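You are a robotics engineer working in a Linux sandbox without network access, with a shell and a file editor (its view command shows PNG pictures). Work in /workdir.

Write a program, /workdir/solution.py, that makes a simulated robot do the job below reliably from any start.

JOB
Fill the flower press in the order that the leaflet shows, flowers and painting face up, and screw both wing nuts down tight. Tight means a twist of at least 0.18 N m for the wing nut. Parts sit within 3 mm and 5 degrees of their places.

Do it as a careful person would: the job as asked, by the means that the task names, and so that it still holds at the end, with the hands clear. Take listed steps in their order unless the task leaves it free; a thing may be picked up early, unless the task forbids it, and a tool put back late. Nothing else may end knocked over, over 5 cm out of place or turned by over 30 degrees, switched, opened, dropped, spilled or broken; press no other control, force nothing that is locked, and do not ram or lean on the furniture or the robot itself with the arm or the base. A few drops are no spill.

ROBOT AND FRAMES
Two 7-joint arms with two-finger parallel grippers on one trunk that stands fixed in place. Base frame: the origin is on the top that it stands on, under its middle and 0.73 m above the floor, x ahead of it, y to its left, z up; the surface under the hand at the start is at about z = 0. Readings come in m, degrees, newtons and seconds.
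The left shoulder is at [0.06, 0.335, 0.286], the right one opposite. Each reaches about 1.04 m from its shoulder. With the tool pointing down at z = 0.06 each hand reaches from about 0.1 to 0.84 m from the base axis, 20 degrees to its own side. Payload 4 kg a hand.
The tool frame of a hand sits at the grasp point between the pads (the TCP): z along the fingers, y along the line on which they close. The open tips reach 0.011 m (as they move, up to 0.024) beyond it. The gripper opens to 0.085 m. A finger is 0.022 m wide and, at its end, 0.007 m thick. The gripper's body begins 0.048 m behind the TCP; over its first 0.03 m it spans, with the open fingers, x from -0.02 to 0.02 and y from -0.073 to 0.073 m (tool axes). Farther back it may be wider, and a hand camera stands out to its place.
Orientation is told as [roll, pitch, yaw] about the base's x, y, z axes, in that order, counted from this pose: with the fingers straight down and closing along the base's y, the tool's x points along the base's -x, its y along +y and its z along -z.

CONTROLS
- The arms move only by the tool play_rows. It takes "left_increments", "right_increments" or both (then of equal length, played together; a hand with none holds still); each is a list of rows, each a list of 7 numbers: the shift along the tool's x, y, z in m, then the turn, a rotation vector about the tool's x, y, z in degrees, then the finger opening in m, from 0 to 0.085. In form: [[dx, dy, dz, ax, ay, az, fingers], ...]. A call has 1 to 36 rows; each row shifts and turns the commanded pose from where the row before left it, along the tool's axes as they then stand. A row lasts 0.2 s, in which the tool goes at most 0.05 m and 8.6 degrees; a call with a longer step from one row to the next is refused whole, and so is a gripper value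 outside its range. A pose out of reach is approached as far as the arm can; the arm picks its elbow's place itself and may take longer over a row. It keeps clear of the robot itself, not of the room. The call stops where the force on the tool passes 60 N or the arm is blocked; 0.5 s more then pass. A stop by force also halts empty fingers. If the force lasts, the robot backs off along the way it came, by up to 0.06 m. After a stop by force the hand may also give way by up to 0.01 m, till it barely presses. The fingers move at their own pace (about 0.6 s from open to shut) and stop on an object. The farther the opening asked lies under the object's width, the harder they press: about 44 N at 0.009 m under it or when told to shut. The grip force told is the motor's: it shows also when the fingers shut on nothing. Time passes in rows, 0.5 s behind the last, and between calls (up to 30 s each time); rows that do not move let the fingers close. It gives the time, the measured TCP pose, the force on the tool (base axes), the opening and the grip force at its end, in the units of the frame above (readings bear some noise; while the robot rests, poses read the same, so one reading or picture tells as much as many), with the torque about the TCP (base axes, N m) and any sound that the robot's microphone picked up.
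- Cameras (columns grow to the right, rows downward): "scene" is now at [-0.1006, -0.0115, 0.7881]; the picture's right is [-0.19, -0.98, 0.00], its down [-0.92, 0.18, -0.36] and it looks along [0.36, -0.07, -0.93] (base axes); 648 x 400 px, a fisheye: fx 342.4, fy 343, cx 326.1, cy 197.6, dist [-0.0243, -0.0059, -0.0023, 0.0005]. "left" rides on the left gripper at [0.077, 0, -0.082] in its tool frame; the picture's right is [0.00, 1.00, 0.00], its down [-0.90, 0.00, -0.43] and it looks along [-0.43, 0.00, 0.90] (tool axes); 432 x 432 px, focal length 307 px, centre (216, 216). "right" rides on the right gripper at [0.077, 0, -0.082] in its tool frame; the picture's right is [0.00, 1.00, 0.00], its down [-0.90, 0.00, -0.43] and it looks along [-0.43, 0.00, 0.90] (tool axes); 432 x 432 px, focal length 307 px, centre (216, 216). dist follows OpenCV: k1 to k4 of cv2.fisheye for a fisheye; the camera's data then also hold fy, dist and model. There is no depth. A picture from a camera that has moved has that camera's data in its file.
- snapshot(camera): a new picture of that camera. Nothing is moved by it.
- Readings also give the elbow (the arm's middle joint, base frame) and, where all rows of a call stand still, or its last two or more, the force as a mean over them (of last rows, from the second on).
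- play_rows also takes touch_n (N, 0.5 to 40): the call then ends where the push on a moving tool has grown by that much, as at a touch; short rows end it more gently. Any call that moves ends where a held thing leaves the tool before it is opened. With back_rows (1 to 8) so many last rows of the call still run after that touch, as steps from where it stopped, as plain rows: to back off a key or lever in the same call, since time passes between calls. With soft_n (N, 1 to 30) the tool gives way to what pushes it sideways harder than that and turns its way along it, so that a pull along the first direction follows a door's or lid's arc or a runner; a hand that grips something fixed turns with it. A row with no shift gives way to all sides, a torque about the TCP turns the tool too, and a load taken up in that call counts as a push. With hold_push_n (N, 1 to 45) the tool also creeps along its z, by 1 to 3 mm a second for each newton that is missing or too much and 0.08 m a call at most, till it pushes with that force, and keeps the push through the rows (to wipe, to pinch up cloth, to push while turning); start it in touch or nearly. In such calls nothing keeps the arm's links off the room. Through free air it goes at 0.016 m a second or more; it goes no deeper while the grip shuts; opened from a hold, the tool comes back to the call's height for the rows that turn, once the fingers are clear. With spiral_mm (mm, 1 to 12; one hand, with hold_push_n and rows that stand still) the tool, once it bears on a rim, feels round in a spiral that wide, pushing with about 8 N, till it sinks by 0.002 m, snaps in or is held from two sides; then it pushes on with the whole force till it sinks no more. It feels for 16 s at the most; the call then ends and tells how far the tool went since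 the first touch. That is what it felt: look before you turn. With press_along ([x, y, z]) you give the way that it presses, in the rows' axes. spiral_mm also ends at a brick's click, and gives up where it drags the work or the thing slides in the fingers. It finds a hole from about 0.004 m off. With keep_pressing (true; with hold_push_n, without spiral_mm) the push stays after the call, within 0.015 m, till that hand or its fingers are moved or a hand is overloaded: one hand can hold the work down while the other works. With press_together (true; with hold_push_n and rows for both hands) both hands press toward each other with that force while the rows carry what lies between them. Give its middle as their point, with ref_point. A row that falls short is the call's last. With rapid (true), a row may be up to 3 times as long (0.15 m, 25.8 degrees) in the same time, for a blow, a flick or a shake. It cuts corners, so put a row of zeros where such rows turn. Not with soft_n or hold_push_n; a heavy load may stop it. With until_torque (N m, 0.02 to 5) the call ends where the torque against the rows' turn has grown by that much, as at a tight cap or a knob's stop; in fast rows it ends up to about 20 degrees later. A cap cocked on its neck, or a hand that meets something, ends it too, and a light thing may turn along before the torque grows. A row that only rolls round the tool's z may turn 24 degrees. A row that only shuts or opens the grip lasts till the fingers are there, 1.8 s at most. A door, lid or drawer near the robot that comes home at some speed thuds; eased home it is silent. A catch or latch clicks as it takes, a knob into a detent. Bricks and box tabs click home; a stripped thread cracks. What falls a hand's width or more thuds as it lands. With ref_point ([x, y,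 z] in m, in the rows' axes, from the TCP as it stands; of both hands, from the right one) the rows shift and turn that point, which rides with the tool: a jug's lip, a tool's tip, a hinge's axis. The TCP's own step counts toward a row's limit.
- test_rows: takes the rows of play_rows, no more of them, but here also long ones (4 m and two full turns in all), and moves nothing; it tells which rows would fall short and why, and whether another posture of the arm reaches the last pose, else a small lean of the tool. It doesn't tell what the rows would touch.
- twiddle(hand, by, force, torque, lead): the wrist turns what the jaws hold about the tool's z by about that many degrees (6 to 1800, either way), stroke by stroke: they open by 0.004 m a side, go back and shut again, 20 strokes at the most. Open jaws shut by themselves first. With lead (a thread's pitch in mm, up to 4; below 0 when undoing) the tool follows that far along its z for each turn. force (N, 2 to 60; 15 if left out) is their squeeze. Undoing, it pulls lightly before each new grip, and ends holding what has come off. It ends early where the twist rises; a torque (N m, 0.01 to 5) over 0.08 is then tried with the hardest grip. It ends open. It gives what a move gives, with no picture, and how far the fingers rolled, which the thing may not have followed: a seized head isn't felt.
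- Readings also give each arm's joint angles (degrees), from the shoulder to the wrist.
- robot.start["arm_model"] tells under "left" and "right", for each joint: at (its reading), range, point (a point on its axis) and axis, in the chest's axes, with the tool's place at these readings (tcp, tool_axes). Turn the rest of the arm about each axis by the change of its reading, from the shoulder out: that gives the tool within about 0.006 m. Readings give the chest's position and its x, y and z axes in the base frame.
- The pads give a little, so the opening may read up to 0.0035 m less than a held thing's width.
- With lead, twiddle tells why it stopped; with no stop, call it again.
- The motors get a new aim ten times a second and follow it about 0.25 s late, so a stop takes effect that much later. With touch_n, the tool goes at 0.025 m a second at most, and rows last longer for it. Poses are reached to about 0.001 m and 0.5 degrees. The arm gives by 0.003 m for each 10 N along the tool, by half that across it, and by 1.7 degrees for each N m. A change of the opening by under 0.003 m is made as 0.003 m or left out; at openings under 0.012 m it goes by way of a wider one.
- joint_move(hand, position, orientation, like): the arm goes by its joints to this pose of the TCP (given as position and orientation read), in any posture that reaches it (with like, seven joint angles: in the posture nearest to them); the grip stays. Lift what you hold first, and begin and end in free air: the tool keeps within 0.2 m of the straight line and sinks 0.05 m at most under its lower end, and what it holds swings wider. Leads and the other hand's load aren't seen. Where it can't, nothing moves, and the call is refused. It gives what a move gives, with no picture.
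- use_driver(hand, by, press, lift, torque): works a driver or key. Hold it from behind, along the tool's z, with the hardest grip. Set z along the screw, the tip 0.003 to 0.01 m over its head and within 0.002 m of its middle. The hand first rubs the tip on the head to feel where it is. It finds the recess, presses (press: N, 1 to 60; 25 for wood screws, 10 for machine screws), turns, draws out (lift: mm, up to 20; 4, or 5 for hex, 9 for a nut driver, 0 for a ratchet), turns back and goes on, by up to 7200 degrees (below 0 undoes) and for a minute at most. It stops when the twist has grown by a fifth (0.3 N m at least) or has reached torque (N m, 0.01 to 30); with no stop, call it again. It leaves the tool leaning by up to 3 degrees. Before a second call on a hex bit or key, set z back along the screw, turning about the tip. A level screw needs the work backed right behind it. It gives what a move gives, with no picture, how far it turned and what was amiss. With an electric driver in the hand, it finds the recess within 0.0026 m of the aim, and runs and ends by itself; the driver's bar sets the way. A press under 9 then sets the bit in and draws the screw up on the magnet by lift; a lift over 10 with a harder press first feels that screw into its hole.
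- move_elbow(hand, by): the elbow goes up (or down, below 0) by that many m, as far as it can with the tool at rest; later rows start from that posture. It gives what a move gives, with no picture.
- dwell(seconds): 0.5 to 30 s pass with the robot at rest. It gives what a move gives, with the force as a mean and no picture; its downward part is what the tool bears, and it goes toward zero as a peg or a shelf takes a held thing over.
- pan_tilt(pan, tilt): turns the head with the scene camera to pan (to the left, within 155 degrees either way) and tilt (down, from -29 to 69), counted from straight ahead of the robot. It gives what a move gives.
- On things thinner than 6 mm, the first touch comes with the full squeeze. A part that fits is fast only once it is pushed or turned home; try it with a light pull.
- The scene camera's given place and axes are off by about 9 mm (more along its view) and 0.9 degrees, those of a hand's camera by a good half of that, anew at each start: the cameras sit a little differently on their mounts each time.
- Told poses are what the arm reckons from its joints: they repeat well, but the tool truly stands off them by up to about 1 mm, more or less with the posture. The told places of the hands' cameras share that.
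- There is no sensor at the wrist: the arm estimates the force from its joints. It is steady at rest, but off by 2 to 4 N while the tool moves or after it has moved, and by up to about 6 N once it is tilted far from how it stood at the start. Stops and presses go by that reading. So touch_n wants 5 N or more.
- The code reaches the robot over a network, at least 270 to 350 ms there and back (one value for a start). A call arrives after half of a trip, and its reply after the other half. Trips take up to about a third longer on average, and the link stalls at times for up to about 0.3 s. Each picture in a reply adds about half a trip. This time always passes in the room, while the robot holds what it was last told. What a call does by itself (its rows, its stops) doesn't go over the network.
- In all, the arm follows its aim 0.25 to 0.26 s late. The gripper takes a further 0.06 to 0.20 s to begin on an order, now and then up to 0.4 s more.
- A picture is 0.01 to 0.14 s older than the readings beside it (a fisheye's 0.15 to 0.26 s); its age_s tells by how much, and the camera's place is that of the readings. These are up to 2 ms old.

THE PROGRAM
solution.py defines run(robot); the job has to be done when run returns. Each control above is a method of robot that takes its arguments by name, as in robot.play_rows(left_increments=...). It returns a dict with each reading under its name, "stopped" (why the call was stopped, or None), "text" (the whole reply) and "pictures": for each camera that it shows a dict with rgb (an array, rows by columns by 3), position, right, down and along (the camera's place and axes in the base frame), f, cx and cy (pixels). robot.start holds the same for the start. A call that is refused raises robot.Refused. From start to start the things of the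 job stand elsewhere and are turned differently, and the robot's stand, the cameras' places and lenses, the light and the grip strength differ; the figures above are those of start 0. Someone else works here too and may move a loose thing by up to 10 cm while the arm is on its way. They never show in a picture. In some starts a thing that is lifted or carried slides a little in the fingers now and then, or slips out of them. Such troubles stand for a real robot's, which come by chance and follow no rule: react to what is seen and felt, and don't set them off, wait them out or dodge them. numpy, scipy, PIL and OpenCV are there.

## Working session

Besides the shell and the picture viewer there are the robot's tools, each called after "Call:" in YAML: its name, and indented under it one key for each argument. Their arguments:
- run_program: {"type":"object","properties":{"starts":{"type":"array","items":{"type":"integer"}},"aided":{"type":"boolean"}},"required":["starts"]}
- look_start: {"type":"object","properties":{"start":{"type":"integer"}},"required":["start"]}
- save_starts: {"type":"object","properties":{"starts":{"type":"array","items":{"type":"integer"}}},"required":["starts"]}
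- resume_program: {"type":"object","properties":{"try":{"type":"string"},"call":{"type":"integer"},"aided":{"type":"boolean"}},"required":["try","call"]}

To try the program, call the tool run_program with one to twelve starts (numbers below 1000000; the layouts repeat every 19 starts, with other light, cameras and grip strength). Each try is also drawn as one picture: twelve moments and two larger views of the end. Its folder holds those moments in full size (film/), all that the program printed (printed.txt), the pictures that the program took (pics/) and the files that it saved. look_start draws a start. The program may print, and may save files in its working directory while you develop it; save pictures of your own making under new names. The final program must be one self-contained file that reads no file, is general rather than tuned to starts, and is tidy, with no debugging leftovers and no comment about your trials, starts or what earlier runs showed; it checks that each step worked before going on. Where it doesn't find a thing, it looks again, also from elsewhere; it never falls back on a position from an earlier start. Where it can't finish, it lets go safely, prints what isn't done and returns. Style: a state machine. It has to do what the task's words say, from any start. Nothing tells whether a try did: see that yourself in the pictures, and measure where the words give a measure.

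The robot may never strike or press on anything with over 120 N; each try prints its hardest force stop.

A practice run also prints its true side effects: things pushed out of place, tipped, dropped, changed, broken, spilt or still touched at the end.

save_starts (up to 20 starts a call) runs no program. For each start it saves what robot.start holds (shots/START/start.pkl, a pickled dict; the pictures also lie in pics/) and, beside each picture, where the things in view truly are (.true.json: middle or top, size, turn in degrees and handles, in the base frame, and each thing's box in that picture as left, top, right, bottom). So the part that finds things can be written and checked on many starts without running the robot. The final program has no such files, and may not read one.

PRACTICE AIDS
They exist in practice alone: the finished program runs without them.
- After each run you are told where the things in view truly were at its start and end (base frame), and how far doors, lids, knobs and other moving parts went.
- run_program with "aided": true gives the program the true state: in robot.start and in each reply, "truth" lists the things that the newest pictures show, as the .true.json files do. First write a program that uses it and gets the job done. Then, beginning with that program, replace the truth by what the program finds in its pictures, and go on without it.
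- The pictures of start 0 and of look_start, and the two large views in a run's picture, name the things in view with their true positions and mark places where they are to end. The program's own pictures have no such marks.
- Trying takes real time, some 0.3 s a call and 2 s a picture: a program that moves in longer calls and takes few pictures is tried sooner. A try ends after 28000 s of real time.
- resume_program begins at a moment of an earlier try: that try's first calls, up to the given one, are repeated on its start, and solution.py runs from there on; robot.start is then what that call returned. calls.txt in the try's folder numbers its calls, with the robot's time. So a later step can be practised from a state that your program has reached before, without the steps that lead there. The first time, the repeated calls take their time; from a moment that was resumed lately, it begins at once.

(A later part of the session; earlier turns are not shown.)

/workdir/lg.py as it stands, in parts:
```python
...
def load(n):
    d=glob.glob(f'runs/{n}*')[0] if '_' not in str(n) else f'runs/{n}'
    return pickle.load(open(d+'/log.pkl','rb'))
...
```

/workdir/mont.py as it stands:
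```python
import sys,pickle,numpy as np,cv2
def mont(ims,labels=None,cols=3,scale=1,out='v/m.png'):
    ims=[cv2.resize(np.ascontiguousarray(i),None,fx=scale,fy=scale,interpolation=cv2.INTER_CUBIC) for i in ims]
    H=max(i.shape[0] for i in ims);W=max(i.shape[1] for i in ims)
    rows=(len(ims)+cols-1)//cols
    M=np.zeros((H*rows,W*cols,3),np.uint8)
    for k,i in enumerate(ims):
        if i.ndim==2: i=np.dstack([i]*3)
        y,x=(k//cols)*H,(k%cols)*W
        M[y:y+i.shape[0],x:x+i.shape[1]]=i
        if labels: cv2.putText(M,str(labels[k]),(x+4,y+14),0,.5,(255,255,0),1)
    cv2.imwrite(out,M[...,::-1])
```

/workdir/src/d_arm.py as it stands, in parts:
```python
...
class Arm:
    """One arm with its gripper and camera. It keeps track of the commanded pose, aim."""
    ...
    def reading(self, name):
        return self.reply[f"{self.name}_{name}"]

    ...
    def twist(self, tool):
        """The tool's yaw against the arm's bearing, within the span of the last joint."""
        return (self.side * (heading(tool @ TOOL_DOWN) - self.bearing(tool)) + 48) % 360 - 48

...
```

```bash
cd /workdir; cat src/c_calib.py src/c_find.py src/c_leaflet.py; cat dv.py; cat x3.py; ls runs
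```

```text
# ---------------------------------------------------------------- calibrating a hand camera

MOUNT_SLACK = np.r_[[0.005] * 3, np.radians([0.8] * 3), 0.003]


def adjust_mount(mount, frames, sightings):
    """The camera mount at which all sightings of some level sheets agree.

    A sighting is (index into frames, Match, which of its points count).
    Gives the mount, the sheets' frames and the median miss in pixels.
    """
    def placed(values):
        return [nudged(frame, [x, y, z, 0, 0, yaw])
                for frame, (x, y, z, yaw) in zip(frames, values[7:].reshape(-1, 4))]

    def misses(values):
        sheets, parts = placed(values), []
        for index, match, counted in sightings:
            match.view.remount(values[:7])
            parts.append(match.misses(sheets[index])[counted])
        return np.concatenate(parts)

    slack = np.r_[MOUNT_SLACK, np.tile([0.02, 0.02, 0.0002, 0.1], len(frames))]
    values = np.r_[mount, np.zeros(4 * len(frames))]
    for scale in (4.0, 1.0, 0.35):
        def residuals(values):
            miss = misses(values) / scale
            return np.r_[0.3 * np.sign(miss) * np.sqrt(np.log1p(miss ** 2)), values / slack]
        values = least_squares(residuals, values, x_scale=slack, max_nfev=10).x
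    return values[:7], placed(values), np.median(np.abs(misses(values)))



def calibrate(views, blinds):
    """Finds a hand camera's mount from views of the sheets that lie on their rest.

    Gives the mount and the sheets as (kind, frame), or None if the views don't agree.
    """
    kinds, frames, seen = [], [], []
    for view, kind in itertools.product(views, SHEETS):
        for fit in spot_parts(view, kind, blinds, [REST_HEIGHT + kind.size[2]]):
            known = [i for i, frame in enumerate(frames) if kinds[i] is kind and apart(frame, fit.frame) < 0.035]
            if not known:
                kinds.append(kind)
                frames.append(levelled(fit.frame))
            index = known[0] if known else len(frames) - 1
            seen.append((index, view, same_way(levelled(fit.frame), frames[index])))
    if len({view for _, view, _ in seen}) < 4 or len(seen) < 8:
        return None
    mount = np.zeros(7)
    for _ in range(2):
        fits = [(index, fit_outline([view], part_model(kinds[index]), guess, play(0.003, 0.003, 0.4, 1),
                                    (4, 2.5, 2), blinds)) for index, view, guess in seen]
        sightings = [(index, match, fit.hits(match)) for index, fit in fits for match in fit.matches
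                     if fit.shows("", share=0.8)]
        if len(sightings) < 8:
            return None
        resting = [at_height(frame, REST_HEIGHT + kind.size[2]) for kind, frame in zip(kinds, frames)]
        mount, frames, miss = adjust_mount(mount, resting, sightings)
        for view in views:
            view.remount(mount)
        seen = [(index, view, frames[index]) for index, view, _ in seen]
    return (mount, list(zip(kinds, frames))) if miss < 0.4 else None


# ---------------------------------------------------------------- finding parts

WORK_AREA = ((0.02, 0.62), (-0.82, 0.92))
CELL = 0.0025


def patch_scores(layers, size):
    """How well a patch of this size stands out on all four sides, at each cell.

    The layers are likeness, likeness weighted by brightness, and being in view.
    """
    length, width = (2 * int(round(side / CELL / 2 - 0.7)) + 1 for side in size[:2])
    mean = lambda window: cv2.blur(layers, window, borderType=cv2.BORDER_CONSTANT)
    inside = mean((length, width))
    in_view = np.maximum(inside[..., 2], 1e-3)
    level = np.maximum(inside[..., 1], 1e-3) / in_view
    contrasts = []
    for strip, away, axis in ((mean((length, 2)), width // 2 + 3, 0), (mean((2, width)), length // 2 + 3, 1)):
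        for outside in (np.roll(strip, -away, axis), np.roll(strip, away - 1, axis)):
            contrast = 1 - outside[..., 1] / np.maximum(outside[..., 2], 1e-3) / level
            contrasts.append(np.where(outside[..., 2] > 0.3, contrast, 0.3))
    contrast = (np.min(contrasts, 0) + np.mean(contrasts, 0)) / 2
    return inside[..., 0] / np.sqrt(in_view) * contrast * (in_view > 0.55)


def candidates(view, kind, height, blinds=(), least=0.25):
    """Level poses at which a patch of this kind's tint and size stands out, best first."""
    points = grid(*(np.arange(*span, CELL) for span in WORK_AREA), height)
    seen = view.sees(points, blinds)
    colours = view.colours(points)
    member = likeness(colours, kind.tint) * seen
    rows, columns = np.nonzero(cv2.blur(member, (9, 9)) > 0.5)
    if not len(rows):
        return []
    layers = np.dstack([member, member * np.exp(2 * colours[..., 2]), seen]).astype(np.float32)
    middle = np.array([columns.min() + columns.max(), rows.min() + rows.max()]) / 2
    side = int(np.hypot(np.ptp(columns), np.ptp(rows))) + 50
    found = []
    for yaw in range(0, 180, 5):
        axes = turn(yaw)[:2, :2]
        to_grid = np.c_[axes, middle - axes @ [side / 2, side / 2]]
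        score = patch_scores(cv2.warpAffine(layers, to_grid, (side, side),
                                            flags=cv2.INTER_LINEAR | cv2.WARP_INVERSE_MAP), kind.size)
        for row, column in np.argwhere((score > least) & (score == cv2.dilate(score, np.ones((15, 15))))):
            x, y = points[0, 0, :2] + CELL * (to_grid @ [column, row, 1])
            found.append((score[row, column], x, y, yaw))
    best = []
    for _, x, y, yaw in sorted(found, reverse=True):
        if not any(slab(other, kind.size, 0.012).covers((x, y)) for other in best):
            best.append(shift(x, y, height) @ turn(yaw))
    return best


def painted_share(view, frame, kind, xs, ys, blinds=()):
    """The share of a patch of the face that lacks the kind's tint; nan where it is out of view."""
    points = apply(frame, grid(np.linspace(*xs, 24), np.linspace(*ys, 12)))
    seen = view.sees(points, blinds)
    if seen.mean() < 0.4:
        return np.nan
    return 1 - likeness(view.colours(points), kind.tint, 0.15)[seen].mean()


def head_first(view, frame, kind):
    """The frame with x towards the head of the picture on the face, or None if none shows."""
    ways = (frame, frame @ turn(180))
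    shares = [painted_share(view, way, kind, *kind.mark) for way in ways]
    return ways[int(np.argmax(shares))] if abs(shares[0] - shares[1]) > 0.12 else None


def has_edges(kind, fit):
    """Whether the edges of this kind of part were found where the fit has them."""
    details = {BASE: ("bolt+", "bolt-"), BLOCK: ("end+", "end-")}.get(kind, ("hole+", "hole-"))
    shown = [fit.shows(label, 6, 0.45) for label in details if fit.support(label)[0] >= 6]
    return (fit.shows("", 50, 0.7) and fit.shows("side", 25, 0.6) and fit.shows("end", 6, 0.6)
            and any(shown) and (all(shown) or kind is BASE))


def is_part(kind, fit, blinds=()):
    """Whether a fit shows this kind of part, by its edges and its colour."""
    if not has_edges(kind, fit):
        return False
    length, width = 0.45 * kind.size[0], 0.42 * kind.size[1]
    painted = painted_share(fit.matches[0].view, fit.frame, kind, (-length, length), (-width, width), blinds)
    return (0.08 < painted < 0.55) if kind is TOP else painted < (0.25 if kind is PAD else 0.5)


def lying_heights(kind):
    """Heights at which the face of a loose part is to be looked for."""
    return [kind.size[2] + floor for floor in ((REST_HEIGHT, 0.0) if kind in SHEETS else (0.0,))]


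def measure_part(view, kind, guess, blinds=()):
    """The fit of a loose part that lies near guess, level if that fits, or None."""
    for slack in (play(0.01, 0.004, 0.3, 5), play(0.015, 0.015, 10, 6)):
        fit = fit_outline([view], part_model(kind), guess, slack, blinds=blinds)
        if is_part(kind, fit, blinds) and -0.008 < fit.frame[2, 3] - kind.size[2] < 0.07:
            return fit
    return None


def spot_parts(view, kind, blinds=(), heights=None):
    """Fits of all loose parts of this kind in the view."""
    fits = []
    for height in heights or lying_heights(kind):
        for guess in candidates(view, kind, height, blinds):
            if all(apart(guess, other.frame) > 0.03 for other in fits):
                fit = measure_part(view, kind, guess, blinds)
                if fit and all(apart(fit.frame, other.frame) > 0.03 for other in fits):
                    fits.append(fit)
    return fits


def likely_places(view, kind, blinds=()):
    """Rough poses of this kind of part in a picture from afar, the likeliest first."""
    places = candidates(view, kind, lying_heights(kind)[0], blinds, least=0.3 if kind in BLOTTERS else 0.5)
    if kind in (TOP, BASE, PAD):
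        painted = lambda place: painted_share(view, place, kind, (-0.04, 0.04), (-0.018, 0.018)) > 0.1
        places = [place for place in places if painted(place) == (kind is TOP)]
    return places[:4]


# ---------------------------------------------------------------- the leaflet

PAPER = (0.27, 0.04)
LEAFLET_WIDTH, LEAFLET_LENGTH, LEAFLET_SLOPE = 0.42, 0.304, 60.5


def find_leaflet(view):
    """The frame of the leaflet's face, or None: in the middle of its foot, x up the page."""
    points = grid(np.arange(0.35, 0.68, 0.003), np.arange(-0.7, 0.7, 0.003))
    paper = (likeness(view.colours(points), PAPER) > 0.5) & view.sees(points)
    feet = []
    for contour in cv2.findContours(paper.astype(np.uint8), cv2.RETR_EXTERNAL, cv2.CHAIN_APPROX_SIMPLE)[0]:
        columns, rows = cv2.approxPolyDP(cv2.convexHull(contour), 3, True)[:, 0].T
        corners = points[rows, columns]
        for first, second in zip(corners, np.roll(corners, 1, 0)):
            along, middle = (second - first) * np.sign(second[1] - first[1]), (first + second) / 2
            if abs(np.linalg.norm(along) - LEAFLET_WIDTH) < 0.035 and middle[0] < 0.65:
                yaw = np.degrees(np.arctan2(-along[0], along[1]))
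                feet.append(shift(*middle) @ turn(yaw, -LEAFLET_SLOPE))
    feet = [foot for foot in feet if abs(heading(foot)) < 35]
    if not feet:
        return None
    foot = min(feet, key=lambda frame: abs(frame[1, 3]))
    corners = grid([0, LEAFLET_LENGTH], [-LEAFLET_WIDTH / 2, LEAFLET_WIDTH / 2]).reshape(4, 3)[[0, 1, 3, 2]]
    outline = Outline.join([line_edge(first, second, 0.006, first + second - 2 * corners.mean(0), RIM_EDGE, "rim")
                            for first, second in zip(corners, np.roll(corners, 1, 0))])
    fit = fit_outline([view], lambda eye: outline, foot, play(0.006, 0.002, 1.5, 1.5), (4, 3, 2))
    return fit.frame


def read_order(view, leaflet):
    """The layers in the leaflet's order, or None where its panels can't be made out.

    Panel 1 shows the base; each later one shows the next layer hovering over the press.
    """
    layers = [*BLOTTERS, PAD, PAD, PAD, PAD]
    shares = np.zeros((len(layers), len(layers)))
    for step in range(len(layers)):
        row, column = divmod(step + 1, 5)
        middle = leaflet @ shift(0.234 - 0.085 * row, 0.163 - 0.0815 * column) @ turn(-10)
        points = apply(middle, grid(np.linspace(-0.009, 0.009, 10), np.linspace(-0.028, 0.028, 24)))
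        colours = view.colours(points)
        shares[step] = [likeness(colours, kind.tint).mean() for kind in layers]
    steps, chosen = linear_sum_assignment(-shares)
    if shares[steps, chosen].min() < 0.15:
        return None
    return [layers[index] for index in chosen] + [TOP]
import numpy as np,cv2,pickle,glob
exec(''.join(open(f).read() for f in sorted(glob.glob('/workdir/src/[a-z]_*.py'))))
from mont import mont
np.set_printoptions(precision=3,suppress=True,linewidth=200)
def draw(view,fits,k=2,boxes=False):
    im=cv2.resize(view.image,None,fx=k,fy=k,interpolation=cv2.INTER_CUBIC).clip(0,255).astype(np.uint8)
    if boxes:
        for b in view.blinds[1:]:
            c=b.corners(); 
            cv2.polylines(im,[cv2.convexHull(((view.project(c)+.5)*k).clip(-3000,3000).astype(np.int32))],True,(0,255,255),1)
    for f in fits:
        for m in f.matches:
            if m.view is not view: continue
            for p,h in zip(view.project(apply(f.frame,m.outline.point)),f.hits(m)):
                u,v=((p+.5)*k).astype(int); im[max(v-1,0):v+1,max(u-1,0):u+1]=(0,255,0) if h else (255,0,0)
    return im
def desc(f): return '%s yaw %.1f slope %.1f sup %.2f'%(np.round(f.frame[:3,3]*1e3,1),heading(f.frame),slope(f.frame),f.support()[1])

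def run(robot):
    L,R=Arm(robot,'left'),Arm(robot,'right')
    out=[]
    def show(a,tag):
        m=a.measured(); out.append('%s tw %.0f j %s elbow %s'%(tag,a.twist(m),np.round(a.reading('joint angles')).astype(int).tolist(),np.round(a.reading('elbow'),2).tolist()))
    try:
      R.park(); show(R,'Rpark')
      g=L.twisted(.33,.62,.26,40)
      t0=R.reply['time']
      L.reply=robot.joint_move(hand='left',position=g[:3,3].tolist(),orientation=[0,0,heading(g@TOOL_DOWN)],like=[-45,25,0,95,0,60,140]); L.aim=L.measured(); show(L,'jm'); out.append(str(L.reply['time']-t0)+str(step_between(g,L.aim)))
      for x,y,p in ((.3,.45,0),(.22,.5,20),(.35,0,0)):
        L.go(L.twisted(x,y,.12,40,p)); show(L,'at %s %s %s'%(x,y,p))
        def spin(by):
            for i in range(abs(by)//20):
                poses=[L.aim]+[L.aim@turn(-np.sign(by)*20*k/3) for k in (1,2,3)] if p==0 else None
                L.play(poses+[poses[-1]])
                if 'out of reach' in L.reply['text']: show(L,'  LIMIT'); return
                if i%2: show(L,'  spin')
        if p==0:
            spin(-120); L.go(L.twisted(x,y,.12,0,p)) if L.twist(L.aim)<200 else spin(80); show(L,' back'); spin(400); spin(-200)
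            L.reply=robot.move_elbow(hand='left',by=.3); show(L,' elbow up')
        else:
            for tw in (0,-20,-40,-60):
                b=L.bearing(L.aim); g=L.aim
                poses=[L.aim]+[shift(*g[:3,3])@turn(-20*k/3)@shift(*-g[:3,3])@g for k in (1,2,3)]; L.play(poses+[poses[-1]]); show(L,'  spin'+('LIMIT' if 'out of reach' in L.reply['text'] else ''))
            L.go(L.twisted(x,y,.12,40,p))
    finally: open('o.txt','w').write('\n'.join(out))
002_start0
003_start0
004_start0
005_start13
005_start15
005_start8
006_start19
006_start20
006_start21
006_start22
006_start23
006_start24
007_start8
008_start1
008_start10
008_start8
009_start1
010_start1
```

View /workdir/start0/pics/000_scene.png

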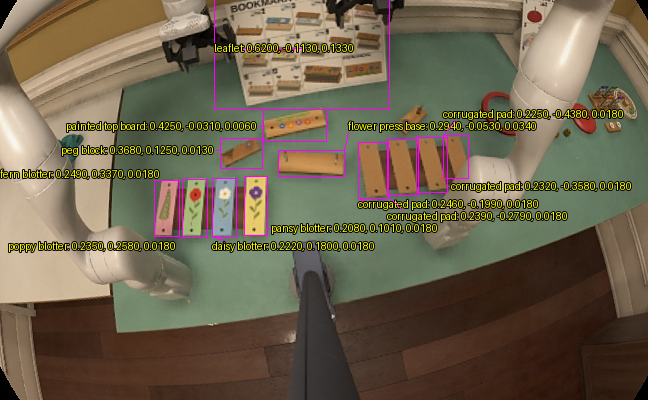

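```bash
cd /workdir; cat > t14.py <<'E'
from dv import *
import os
class R: pass
for s in range(19):
    r=R(); r.start=pickle.load(open(f'shots/{s}/start.pkl','rb'))
    for n in ('left','right'):
        a=Arm(r,n); j=np.array(a.reading('joint angles'))
        print(s,n[0],np.round(a.reading('position'),2),np.round(a.reading('orientation')),'tw %.0f'%a.twist(a.aim),'180-j7 %.0f'%(180-j[6]),np.round(j).astype(int),np.round(a.reading('elbow'),2))
print(r.start['arm_model']['left'])
E
python3 t14.py; cat runs/010_start1/o.txt
```

```text
0 l [0.44 0.14 0.29] [0. 0. 0.] tw 28 180-j7 43 [ -4  23 -45  88  17  75 137] [0.22 0.35 0.67]
0 r [ 0.42 -0.19  0.35] [0. 0. 0.] tw 22 180-j7 33 [-16  15 -48  87  11  83 147] [ 0.16 -0.37  0.69]
1 l [0.43 0.47 0.35] [0. 0. 0.] tw -20 180-j7 322 [  25   17   63   88  -15   85 -142] [0.18 0.28 0.69]
1 r [0.38 0.02 0.26] [ 0. -0.  0.] tw 48 180-j7 48 [ 47  24  -2  84   1  71 132] [ 0.18 -0.21  0.67]
2 l [0.4  0.52 0.29] [ 0. -0.  0.] tw -28 180-j7 323 [  -3   13   32   96   -7   73 -143] [0.16 0.34 0.7 ]
2 r [0.37 0.03 0.33] [0. 0. 0.] tw 49 180-j7 47 [ 52  23   6  73  -2  84 133] [ 0.17 -0.2   0.67]
3 l [0.49 0.52 0.33] [-0.  0.  0.] tw -23 180-j7 320 [   4   25   46   77  -18   85 -140] [0.24 0.32 0.66]
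3 r [0.37 0.06 0.31] [0. 0. 0.] tw 51 180-j7 50 [ 52  26   2  71  -1  83 130] [ 0.18 -0.19  0.66]
4 l [0.45 0.6  0.26] [0. 0. 0.] tw -35 180-j7 315 [ -20   26   24   84  -10   73 -135] [0.23 0.4  0.66]
4 r [0.38 0.02 0.26] [0. 0. 0.] tw 48 180-j7 48 [ 47  24  -1  85   0  71 132] [ 0.18 -0.21  0.67]
5 l [0.44 0.32 0.28] [ 0. -0.  0.] tw 2 180-j7 32 [-49  29 -76  97  29  77 148] [0.18 0.49 0.66]
5 r [ 0.37 -0.04  0.35] [0. 0. 0.] tw 43 180-j7 45 [ 35  16 -11  81   3  83 135] [ 0.16 -0.27  0.69]
6 l [0.38 0.01 0.27] [0. 0. 0.] tw 46 180-j7 47 [ 43  22  -4  87   2  72 133] [0.18 0.23 0.68]
6 r [ 0.49 -0.44  0.29] [ 0. -0.  0.] tw -14 180-j7 324 [  22   26   57   88  -22   78 -144] [ 0.24 -0.27  0.66]
7 l [0.52 0.42 0.28] [0. 0. 0.] tw -10 180-j7 324 [  26   31   62   84  -28   82 -144] [0.26 0.24 0.64]
7 r [ 0.54 -0.09  0.25] [ 0. -0.  0.] tw 27 180-j7 41 [  9  37 -33  72  19  77 139] [ 0.31 -0.3   0.63]
8 l [0.48 0.26 0.35] [0. 0. 0.] tw 10 180-j7 28 [-27  24 -57  79  20  87 152] [0.2  0.41 0.67]
8 r [ 0.42 -0.18  0.34] [ 0. -0.  0.] tw 23 180-j7 35 [-14  17 -49  86  13  82 145] [ 0.17 -0.37  0.69]
9 l [ 0.54 -0.01  0.29] [0. 0. 0.] tw 36 180-j7 40 [ 29  42 -15  49  10  90 140] [0.31 0.2  0.6 ]
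9 r [ 0.51 -0.44  0.27] [-0. -0.  0.] tw -13 180-j7 324 [  21   29   55   86  -24   77 -144] [ 0.26 -0.26  0.65]
10 l [0.47 0.53 0.34] [-0.  0.  0.] tw -25 180-j7 320 [   3   22   44   77  -15   86 -140] [0.22 0.33 0.67]
10 r [0.37 0.05 0.28] [0. 0. 0.] tw 51 180-j7 50 [ 51  26   0  78   0  76 130] [ 0.18 -0.19  0.66]
11 l [0.46 0.28 0.29] [0. 0. 0.] tw 7 180-j7 39 [-40  34 -78  90  33  83 141] [0.23 0.48 0.64]
11 r [ 0.37 -0.06  0.3 ] [-0. -0.  0.] tw 42 180-j7 44 [ 32  16 -12  89   4  76 136] [ 0.16 -0.28  0.69]
12 l [0.47 0.28 0.29] [ 0. -0.  0.] tw 8 180-j7 31 [-35  27 -64  90  24  78 149] [0.21 0.44 0.66]
12 r [ 0.43 -0.17  0.3 ] [0. 0. 0.] tw 25 180-j7 37 [ -9  19 -44  90  13  77 143] [ 0.19 -0.36  0.69]
13 l [0.42 0.19 0.33] [-0.  0.  0.] tw 22 180-j7 28 [ -6  13 -33  90   7  80 152] [0.15 0.35 0.7 ]
13 r [ 0.48 -0.25  0.31] [ 0. -0.  0.] tw 12 180-j7 35 [-28  29 -63  84  26  83 145] [ 0.23 -0.43  0.66]
14 l [ 0.38 -0.    0.26] [0. 0. 0.] tw 47 180-j7 48 [ 44  23  -4  86   2  71 132] [0.18 0.22 0.67]
14 r [ 0.4  -0.37  0.33] [ 0. -0.  0.] tw -5 180-j7 37 [110 -37  75  99  36  91 143] [ 0.16 -0.56  0.63]
15 l [0.51 0.32 0.3 ] [ 0.  0. -0.] tw 2 180-j7 33 [-38  37 -73  82  36  86 147] [0.25 0.49 0.62]
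15 r [ 0.45 -0.07  0.24] [ 0. -0.  0.] tw 34 180-j7 43 [ 19  27 -22  85  10  70 137] [ 0.24 -0.27  0.66]
16 l [0.42 0.59 0.35] [0. 0. 0.] tw -36 180-j7 315 [ -17   19   28   77   -9   86 -135] [0.19 0.38 0.68]
16 r [0.38 0.   0.35] [0. 0. 0.] tw 47 180-j7 46 [ 47  20   1  74   0  86 134] [ 0.16 -0.23  0.68]
17 l [0.47 0.38 0.29] [0. 0. 0.] tw -6 180-j7 329 [  40   25   69   93  -23   78 -149] [0.2  0.22 0.67]
17 r [ 0.45 -0.11  0.27] [0. 0. 0.] tw 31 180-j7 41 [  9  24 -31  86  12  73 139] [ 0.22 -0.31  0.67]
18 l [0.4  0.48 0.31] [ 0.  0. -0.] tw -24 180-j7 324 [  17   12   52   98   -9   75 -144] [0.15 0.31 0.7 ]
18 r [0.37 0.05 0.29] [0. 0. 0.] tw 51 180-j7 51 [ 51  26   0  75   0  79 129] [ 0.18 -0.19  0.66]
{'at': [17.27, 11.67, 51.64, 97.63, -9.42, 75.23, -143.72], 'range': [[-175.0, 175.0], [-126.0, 126.0], [-175.0, 175.0], [2.0, 145.0], [-175.0, 175.0], [-117.0, 117.0], [-175.0, 175.0]], 'point': [[0.06, 0.33, -0.1283], [0.0616, 0.3351, 0.0], [0.1041, 0.3286, 0.2061], [0.1483, 0.3107, 0.4111], [0.3144, 0.4245, 0.357], [0.3972, 0.4849, 0.3301], [0.3973, 0.4849, 0.1626]], 'axis': [[0.0, 0.0, -1.0], [0.2969, 0.9549, 0.0], [0.1931, -0.06, 0.9793], [-0.549, 0.8206, 0.1586], [0.7803, 0.5712, -0.2545], [-0.5906, 0.807, 0.0003], [0.0001, 0.0005, -1.0]], 'slides': [False, False, False, False, False, False, False], 'tcp': [0.3973, 0.4849, 0.0206], 'tool_axes': [[-1.0, 0.0015, -0.0001], [0.0015, 1.0, 0.0005], [0.0001, 0.0005, -1.0]]}
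Rpark tw 40 j [-15, 17, 43, 100, -12, 68, 154] elbow [0.18, -0.37, 0.69]
jm tw 40 j [-53, 15, -7, 98, 2, 67, 139] elbow [0.12, 0.42, 0.69]
15.1[-1.11860491e-04 -1.93616194e-04 -1.00000000e-04  7.67155519e-06
  3.49065288e-03 -4.39547289e-03]
at 0.3 0.45 0 tw 40 j [-39, 14, -15, 134, 7, 32, 133] elbow [0.14, 0.4, 0.69]
  spin tw -0 j [-50, 16, -28, 133, 14, 34, 166] elbow [0.13, 0.42, 0.69]
  spin tw -40 j [-77, 29, -66, 132, 41, 43, 175] elbow [0.1, 0.52, 0.66]
  spin tw 280 j [-76, 72, -108, 132, 65, 91, 175] elbow [0.14, 0.72, 0.42]
  spin tw -40 j [-79, 65, -102, 132, 64, 82, 140] elbow [0.12, 0.7, 0.47]
  spin tw -0 j [-80, 58, -96, 132, 62, 73, 106] elbow [0.11, 0.68, 0.52]
 back tw -0 j [-80, 58, -96, 132, 62, 73, 106] elbow [0.11, 0.68, 0.52]
  spin tw 40 j [-82, 50, -89, 132, 58, 64, 72] elbow [0.09, 0.64, 0.56]
  spin tw 80 j [-81, 41, -81, 132, 53, 55, 40] elbow [0.09, 0.6, 0.61]
  spin tw 120 j [-79, 32, -71, 132, 45, 46, 10] elbow [0.09, 0.55, 0.64]
  spin tw 160 j [-74, 26, -60, 132, 36, 40, -19] elbow [0.1, 0.5, 0.67]
  spin tw 200 j [-66, 21, -49, 133, 27, 36, -48] elbow [0.11, 0.47, 0.68]
  spin tw 240 j [-57, 18, -37, 133, 19, 34, -80] elbow [0.12, 0.44, 0.69]
  spin tw 280 j [-49, 16, -26, 133, 13, 33, -113] elbow [0.13, 0.42, 0.69]
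  spin tw -40 j [-41, 15, -17, 134, 8, 32, -148] elbow [0.14, 0.4, 0.69]
  spin tw 0 j [-21, 14, 7, 134, -3, 32, -176] elbow [0.15, 0.37, 0.69]
  spin tw 40 j [26, 24, 70, 136, -36, 41, -175] elbow [0.22, 0.26, 0.67]
  spin tw -0 j [24, 22, 65, 136, -32, 39, -140] elbow [0.21, 0.27, 0.68]
  spin tw -40 j [16, 18, 53, 135, -25, 36, -109] elbow [0.19, 0.3, 0.68]
  spin tw 280 j [7, 16, 42, 135, -19, 34, -77] elbow [0.18, 0.32, 0.69]
  spin tw 240 j [-1, 15, 31, 135, -14, 33, -43] elbow [0.17, 0.34, 0.69]
  spin tw 200 j [-9, 14, 21, 135, -9, 33, -8] elbow [0.16, 0.35, 0.69]
 elbow up tw 200 j [-9, 14, 21, 135, -9, 33, -8] elbow [0.16, 0.35, 0.69]
at 0.22 0.5 20 tw 27 j [-79, 24, -26, 126, 0, 49, 148] elbow [0.09, 0.5, 0.67]
  spin tw 13 j [-75, 26, -29, 123, 7, 53, 156] elbow [0.1, 0.51, 0.66]
  spin tw -0 j [-71, 27, -32, 122, 15, 56, 163] elbow [0.12, 0.51, 0.66]
  spin tw -14 j [-72, 30, -43, 123, 26, 58, 166] elbow [0.11, 0.53, 0.65]
  spin tw -28 j [-76, 35, -58, 125, 38, 63, 166] elbow [0.11, 0.56, 0.63]
at 0.35 0 0 tw 40 j [15, 42, -53, 102, 40, 56, 104] elbow [0.33, 0.26, 0.6]
  spin tw -0 j [11, 48, -62, 102, 48, 62, 138] elbow [0.36, 0.28, 0.57]
  spin tw -40 j [9, 53, -71, 102, 54, 68, 172] elbow [0.39, 0.29, 0.54]
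  LIMIT tw 297 j [13, 92, -118, 102, 85, 117, 175] elbow [0.47, 0.25, 0.28]
  spin tw -23 j [8, 79, -102, 102, 76, 100, 139] elbow [0.47, 0.28, 0.37]
  spin tw 17 j [8, 76, -98, 102, 74, 95, 100] elbow [0.46, 0.29, 0.4]
 back tw 17 j [8, 76, -98, 102, 74, 95, 100] elbow [0.46, 0.29, 0.4]
  spin tw 57 j [7, 72, -94, 102, 71, 90, 62] elbow [0.46, 0.29, 0.42]
  spin tw 98 j [7, 67, -89, 102, 68, 85, 24] elbow [0.44, 0.3, 0.45]
  spin tw 138 j [6, 63, -84, 102, 64, 79, -13] elbow [0.43, 0.3, 0.48]
  spin tw 177 j [8, 58, -77, 102, 60, 73, -49] elbow [0.41, 0.29, 0.52]
  spin tw 217 j [9, 52, -70, 102, 54, 67, -85] elbow [0.38, 0.29, 0.55]
  spin tw 257 j [12, 46, -61, 102, 47, 61, -119] elbow [0.36, 0.28, 0.58]
  spin tw 298 j [16, 42, -52, 102, 39, 56, -152] elbow [0.33, 0.26, 0.6]
  spin tw -22 j [32, 33, -25, 103, 19, 48, -174] elbow [0.26, 0.22, 0.64]
  spin tw 18 j [71, 33, 33, 105, -22, 49, -176] elbow [0.14, 0.11, 0.64]
  spin tw 57 j [95, 70, 98, 105, -68, 92, -175] elbow [0.04, -0.07, 0.42]
  spin tw 17 j [95, 66, 94, 106, -66, 87, -137] elbow [0.04, -0.06, 0.45]
  spin tw -22 j [95, 61, 88, 106, -62, 81, -100] elbow [0.04, -0.04, 0.49]
  spin tw 297 j [94, 56, 82, 106, -58, 75, -64] elbow [0.05, -0.02, 0.52]
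  spin tw 257 j [92, 50, 75, 105, -53, 68, -28] elbow [0.06, 0.0, 0.55]
  spin tw 217 j [89, 44, 65, 105, -46, 62, 6] elbow [0.08, 0.03, 0.58]
 elbow up tw 217 j [61, 31, 18, 104, -12, 47, -26] elbow [0.17, 0.14, 0.65]
```

```bash
cd /workdir; cat tt.py; python3 - <<'E'
import pickle,numpy as np
from mont import mont
import cv2
ims=[];lab=[]
for s in (8,13,15):
    L=pickle.load(open(f'runs/005_start{s}/log.pkl','rb'))
    print(type(L),len(L),[ (e[0],e[1]) for e in L if 'nut' in str(e[0])])
    for i,e in enumerate(L):
        if 'nut' in str(e[0]):
            ims.append(e[2]['rgb']);lab.append('%d %d'%(s,i))
mont(ims[:12],lab[:12],4,1)
E
python3 - <<'E'
import json,glob
d=json.load(open(glob.glob('/workdir/shots/0/pics/*scene*.true.json')[0]))
for t in (d if isinstance(d,list) else d.get('things',d)): 
    if any(k in json.dumps(t) for k in ('nut','washer','block','base')): print(t)
E
```

```text
import json,pickle,numpy as np
def truth(s):
    out=[]
    for c in ['scene','right','left']:
        for t in json.load(open(f'shots/{s}/pics/000_{c}.true.json'))['things']:
            if not any(o['name']==t['name'] and np.allclose(o['centre'],t['centre'],atol=.002) for o in out): out.append(t)
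    return out
if __name__=='__main__':
  for s in range(19):
    T=truth(s); d=pickle.load(open(f'shots/{s}/start.pkl','rb'))
    print('---',s,d['left_position'],d['left_orientation'],d['right_position'],d['right_orientation'],d['head pan, tilt'], d['chest position'])
    for nm in sorted(set(t['name'] for t in T)):
        print('  ',nm,[ (t['centre'][:2],t['yaw']) for t in T if t['name']==nm])
<class 'tuple'> 2 []
<class 'tuple'> 2 []
<class 'tuple'> 2 []
{'name': 'flower press base', 'centre': [0.294, -0.053, 0.034], 'size': [0.164, 0.056, 0.067], 'yaw': 75.0, 'tilt': 0, 'foot_top_z': [0.0, 0.067], 'box': [278, 150, 344, 176]}
{'name': 'steel washer', 'centre': [0.377, 0.096, 0.022], 'size': [0.023, 0.023, 0.002], 'yaw': 107.0, 'tilt': 0, 'foot_top_z': [0.021, 0.023]}
{'name': 'steel washer', 'centre': [0.362, -0.328, 0.022], 'size': [0.023, 0.023, 0.002], 'yaw': 124.0, 'tilt': 0, 'foot_top_z': [0.021, 0.023]}
{'name': 'wing nut', 'centre': [0.359, 0.153, 0.03], 'size': [0.033, 0.014, 0.018], 'yaw': 107.0, 'tilt': 0, 'foot_top_z': [0.021, 0.039]}
{'name': 'wing nut', 'centre': [0.395, -0.378, 0.03], 'size': [0.033, 0.014, 0.018], 'yaw': 124.0, 'tilt': 0, 'foot_top_z': [0.021, 0.039]}
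{'name': 'peg block', 'centre': [0.368, 0.125, 0.013], 'size': [0.104, 0.04, 0.025], 'yaw': -73.0, 'tilt': 0, 'foot_top_z': [0.0, 0.025], 'box': [220, 138, 262, 168]}Traceback (most recent call last):
  File "<stdin>", line 11, in <module>
  File "/workdir/mont.py", line 4, in mont
    H=max(i.shape[0] for i in ims);W=max(i.shape[1] for i in ims)
ValueError: max() iterable argument is empty
```

View /workdir/v/m.png

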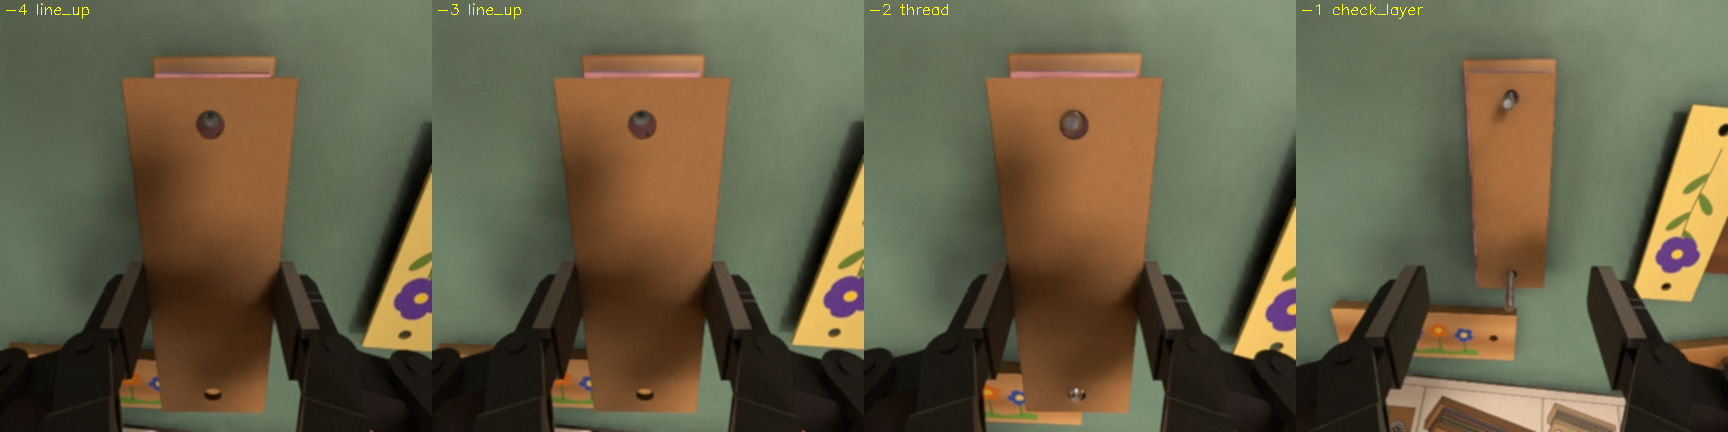

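```bash
cd /workdir; cat explib.py | head -40; python3 - <<'E'
import pickle,numpy as np
from mont import mont
import cv2
ims=[];lab=[]
for s in (8,13,15):
    L=pickle.load(open(f'runs/005_start{s}/log.pkl','rb'))
    print([type(x) for x in L])
    L=L[0] if isinstance(L[0],list) and isinstance(L[0][0],tuple) else L[1]
    print(len(L),[ (e[0],type(e[1])) for e in L if 'nut' in str(e[0])])
E
```

```text
import numpy as np, pickle, time
from scipy.spatial.transform import Rotation as Rot
R0=np.diag([-1.,1,-1])
def ori(yaw,pitch=0):
    return (Rot.from_euler('z',yaw,degrees=True)*Rot.from_euler('y',pitch,degrees=True)).as_matrix()@R0
LOG=[]
def P(x,y,z): return np.array([x,y,z],float)
class B:
    def __init__(s,r):
        s.r=r; s.last=r.start; s.grip={h:min(.085,r.start[h+'_grip_width']) for h in ('left','right')}; s.v=True
    def pose(s,h):
        return np.array(s.last[h+'_position']), Rot.from_euler('xyz',s.last[h+'_orientation'],degrees=True).as_matrix()@R0
    def rows(s,h,p,R,g,step=.035,rs=8.):
        p0,Ra=s.pose(h); rv=Rot.from_matrix(Ra.T@R).as_rotvec(degrees=True)
        n=int(max(1,np.ceil(np.linalg.norm(p-p0)/step),np.ceil(np.linalg.norm(rv)/rs)))
        out=[]
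        for i in range(n):
            Ri=Ra@Rot.from_rotvec(rv*i/n,degrees=True).as_matrix()
            out.append([*map(float,Ri.T@(p-p0)/n),*map(float,rv/n),g])
        return out
    def show(s,h,tag):
        L=s.last
        if s.v: print(tag,L[h+'_position'],L[h+'_orientation'],'F',L[h+'_force'],'M',L[h+'_moment'],L[h+'_grip_width'],L[h+'_finger_force'],np.round(L[h+'_joint angles']).astype(int).tolist(),L['stopped'] or '',L['time'])
    def go(s,h,p,R,g=None,step=.035,rest=2,**k):
        if g is not None: s.grip[h]=g
        rows=s.rows(h,np.array(p,float),R,s.grip[h],step)+[[0,0,0,0,0,0,s.grip[h]]]*rest
        s.last=s.r.play_rows(**{h+'_increments':rows},**k); s.show(h,'go '+h[0]+str(np.round(p,4).tolist()))
    def rel(s,h,d,g=None,**k):
        p,R=s.pose(h); s.go(h,p+d,R,g,**k)
    def setg(s,h,g):
        s.grip[h]=g; s.last=s.r.play_rows(**{h+'_increments':[[0,0,0,0,0,0,g]]*3}); s.show(h,'grip %g'%g)
    def dwell(s,h,t=.6):
        s.last=s.r.dwell(seconds=t); s.show(h,'dwell')
    def snap(s,h,tag):
        L=s.r.snapshot(camera=h); LOG.append((tag,h,L,{k:v for k,v in s.last.items() if k not in('pictures','text','truth')})); return L
    def save(s): pickle.dump(LOG,open('log.pkl','wb'))
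[<class 'list'>, <class 'list'>]
40 [('wing nut', <class 'str'>), ('wing nut', <class 'str'>), ('wing nut', <class 'str'>)]
[<class 'list'>, <class 'list'>]
43 [('wing nut', <class 'str'>), ('wing nut', <class 'str'>), ('wing nut', <class 'str'>), ('wing nut', <class 'str'>), ('wing nut', <class 'str'>), ('wing nut', <class 'str'>)]
[<class 'list'>, <class 'list'>]
40 [('wing nut', <class 'str'>), ('wing nut', <class 'str'>), ('wing nut', <class 'str'>)]
```

```bash
cd /workdir; cat > pb.py <<'E'
from dv import *
MO=pickle.load(open('mounts.pkl','rb'))
def closeups():
    out=[]
    for s in (8,13,15):
        L=pickle.load(open(f'runs/005_start{s}/log.pkl','rb'))
        L=L[0] if isinstance(L[0][0],tuple) else L[1]
        for e in L:
            if 'nut' in str(e[0]): out.append((s,e[1],e[2]['pictures'][e[1]]))
    return out
if __name__=='__main__':
    print(MO.keys() if hasattr(MO,'keys') else type(MO))
    C=closeups(); mont([c[2]['rgb'] for c in C],['%d %s'%c[:2] for c in C],4,1)
E
python3 pb.py
```

```text
dict_keys([(8, 'left'), (8, 'right'), (13, 'left'), (13, 'right'), (15, 'left'), (15, 'right')])Traceback (most recent call last):
  File "/workdir/pb.py", line 13, in <module>
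    C=closeups(); mont([c[2]['rgb'] for c in C],['%d %s'%c[:2] for c in C],4,1)
  File "/workdir/pb.py", line 9, in closeups
    if 'nut' in str(e[0]): out.append((s,e[1],e[2]['pictures'][e[1]]))
                                              ~~~~^^^^^^^^^^^^
KeyError: 'pictures'
```

View /workdir/v/m.png

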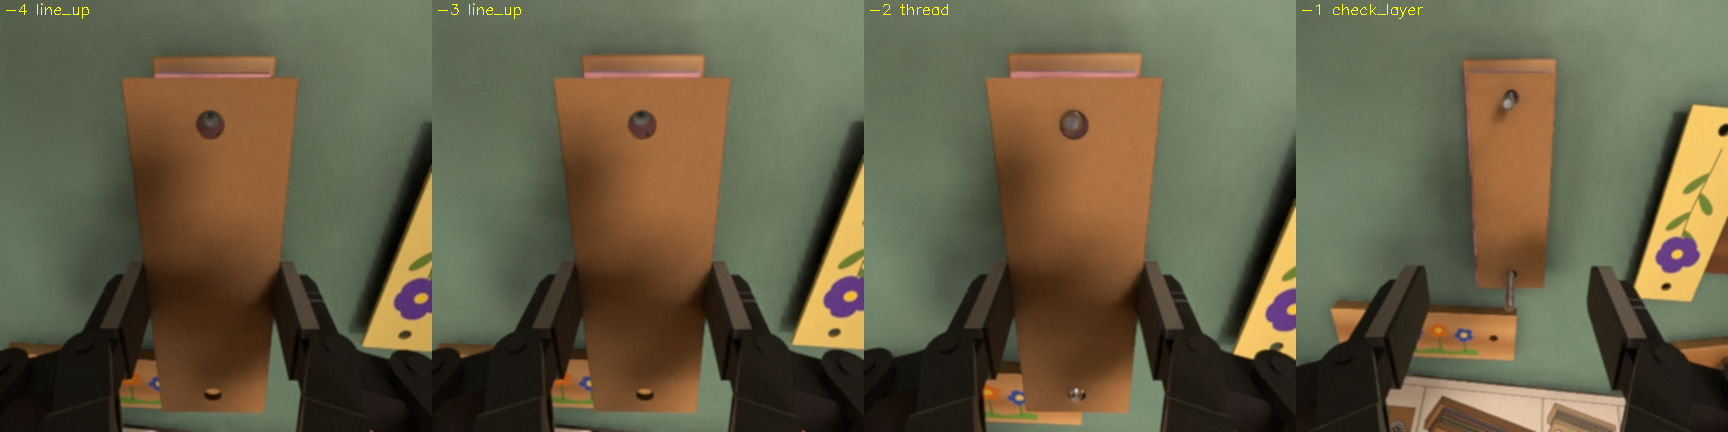

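```bash
cd /workdir; sed -i "s/e\[2\]\['pictures'\]\[e\[1\]\]/e[2]/" pb.py; python3 pb.py && echo ok
```

```text
dict_keys([(8, 'left'), (8, 'right'), (13, 'left'), (13, 'right'), (15, 'left'), (15, 'right')])
ok
```

View /workdir/v/m.png

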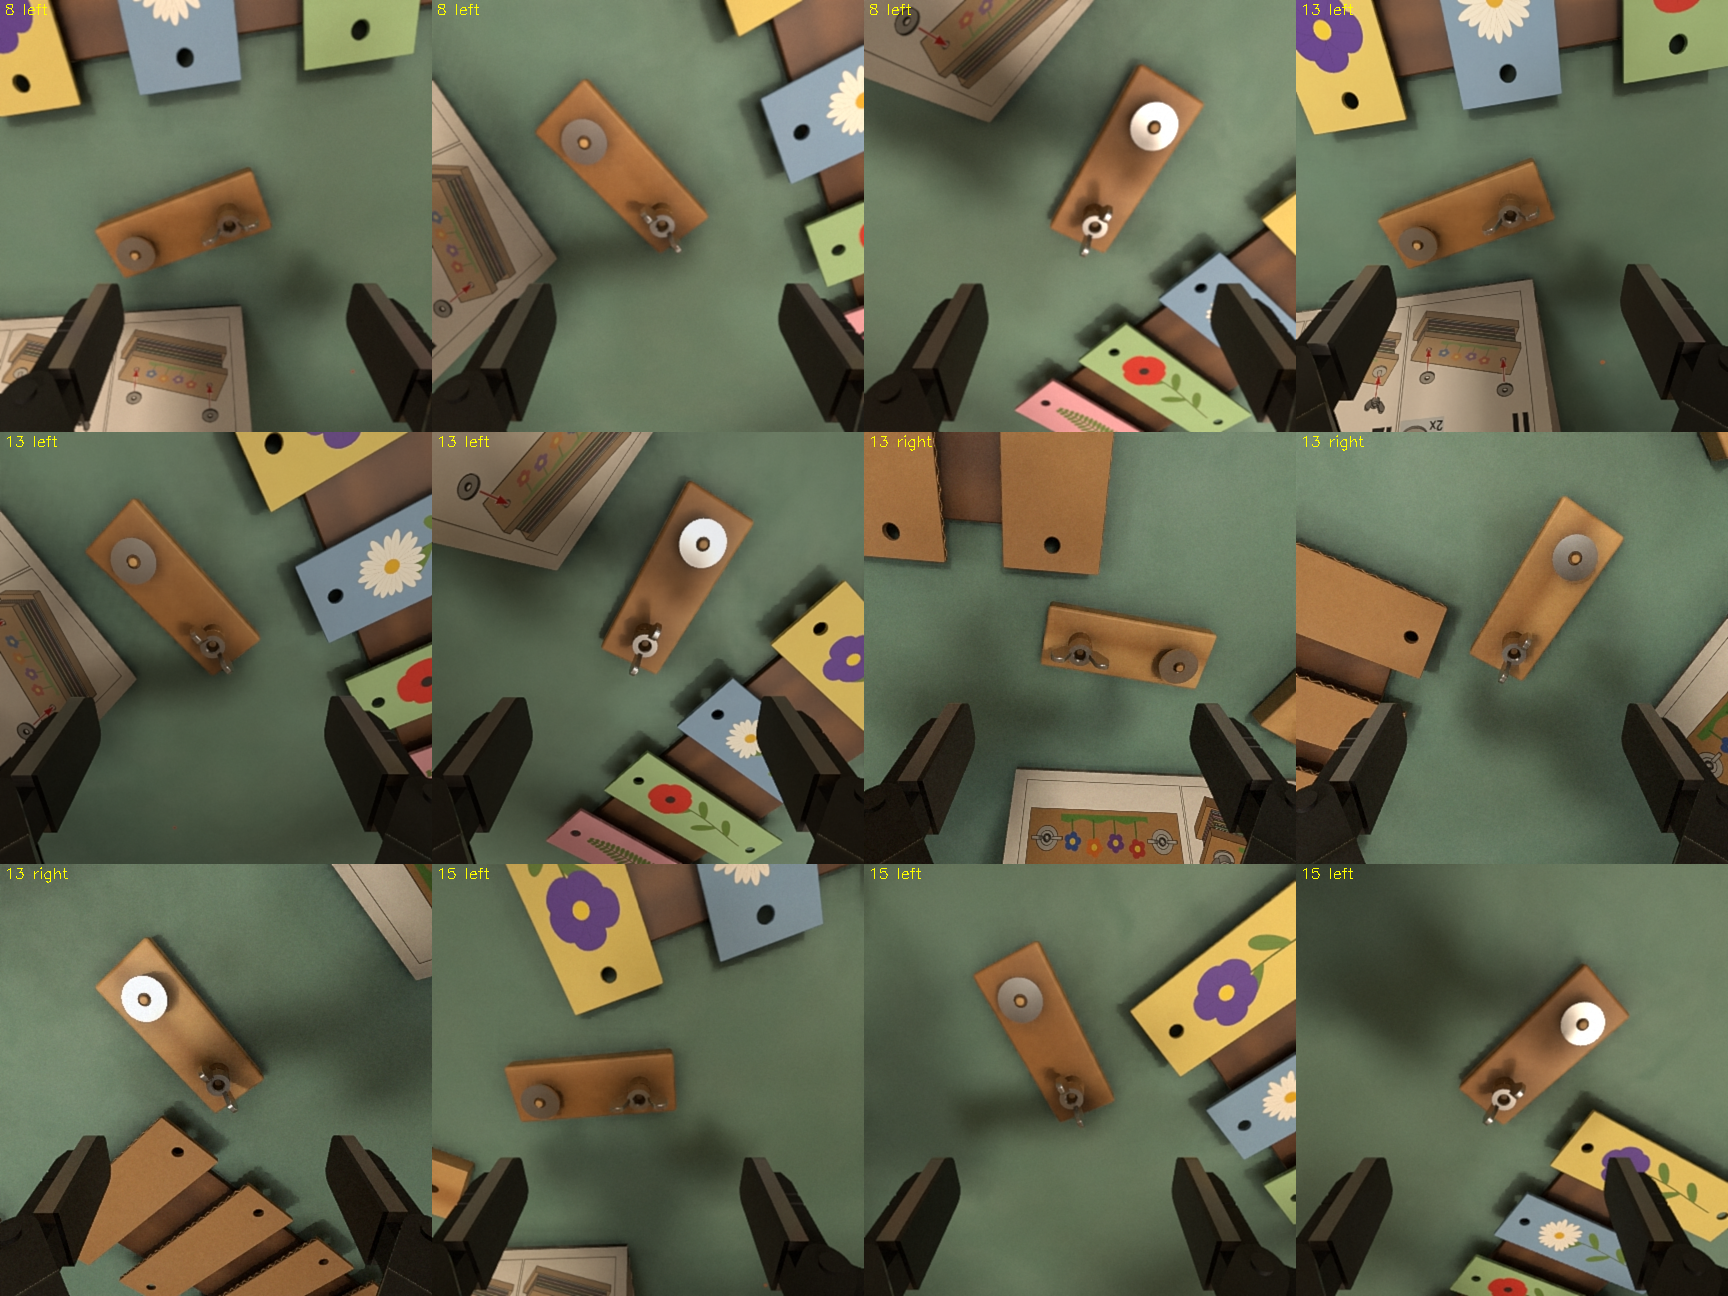

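```bash
cd /workdir; cat > t15.py <<'E'
from pb import *
C=closeups(); ims=[]
pos=[(229,226),(229,226),(231,227),(215,215),(211,214),(213,213),(216,221),(219,221),(218,220),(208,234),(207,234),(208,235)]
for c,(u,v) in zip(C,pos):
    im=c[2]['rgb'][v-36:v+36,u-36:u+36]
    ims.append(cv2.resize((255*(im/255.)**.75).astype(np.uint8),None,fx=6,fy=6,interpolation=cv2.INTER_CUBIC))
mont(ims,['']*12,4,1)
E
python3 t15.py
```

```text
(no output)
```

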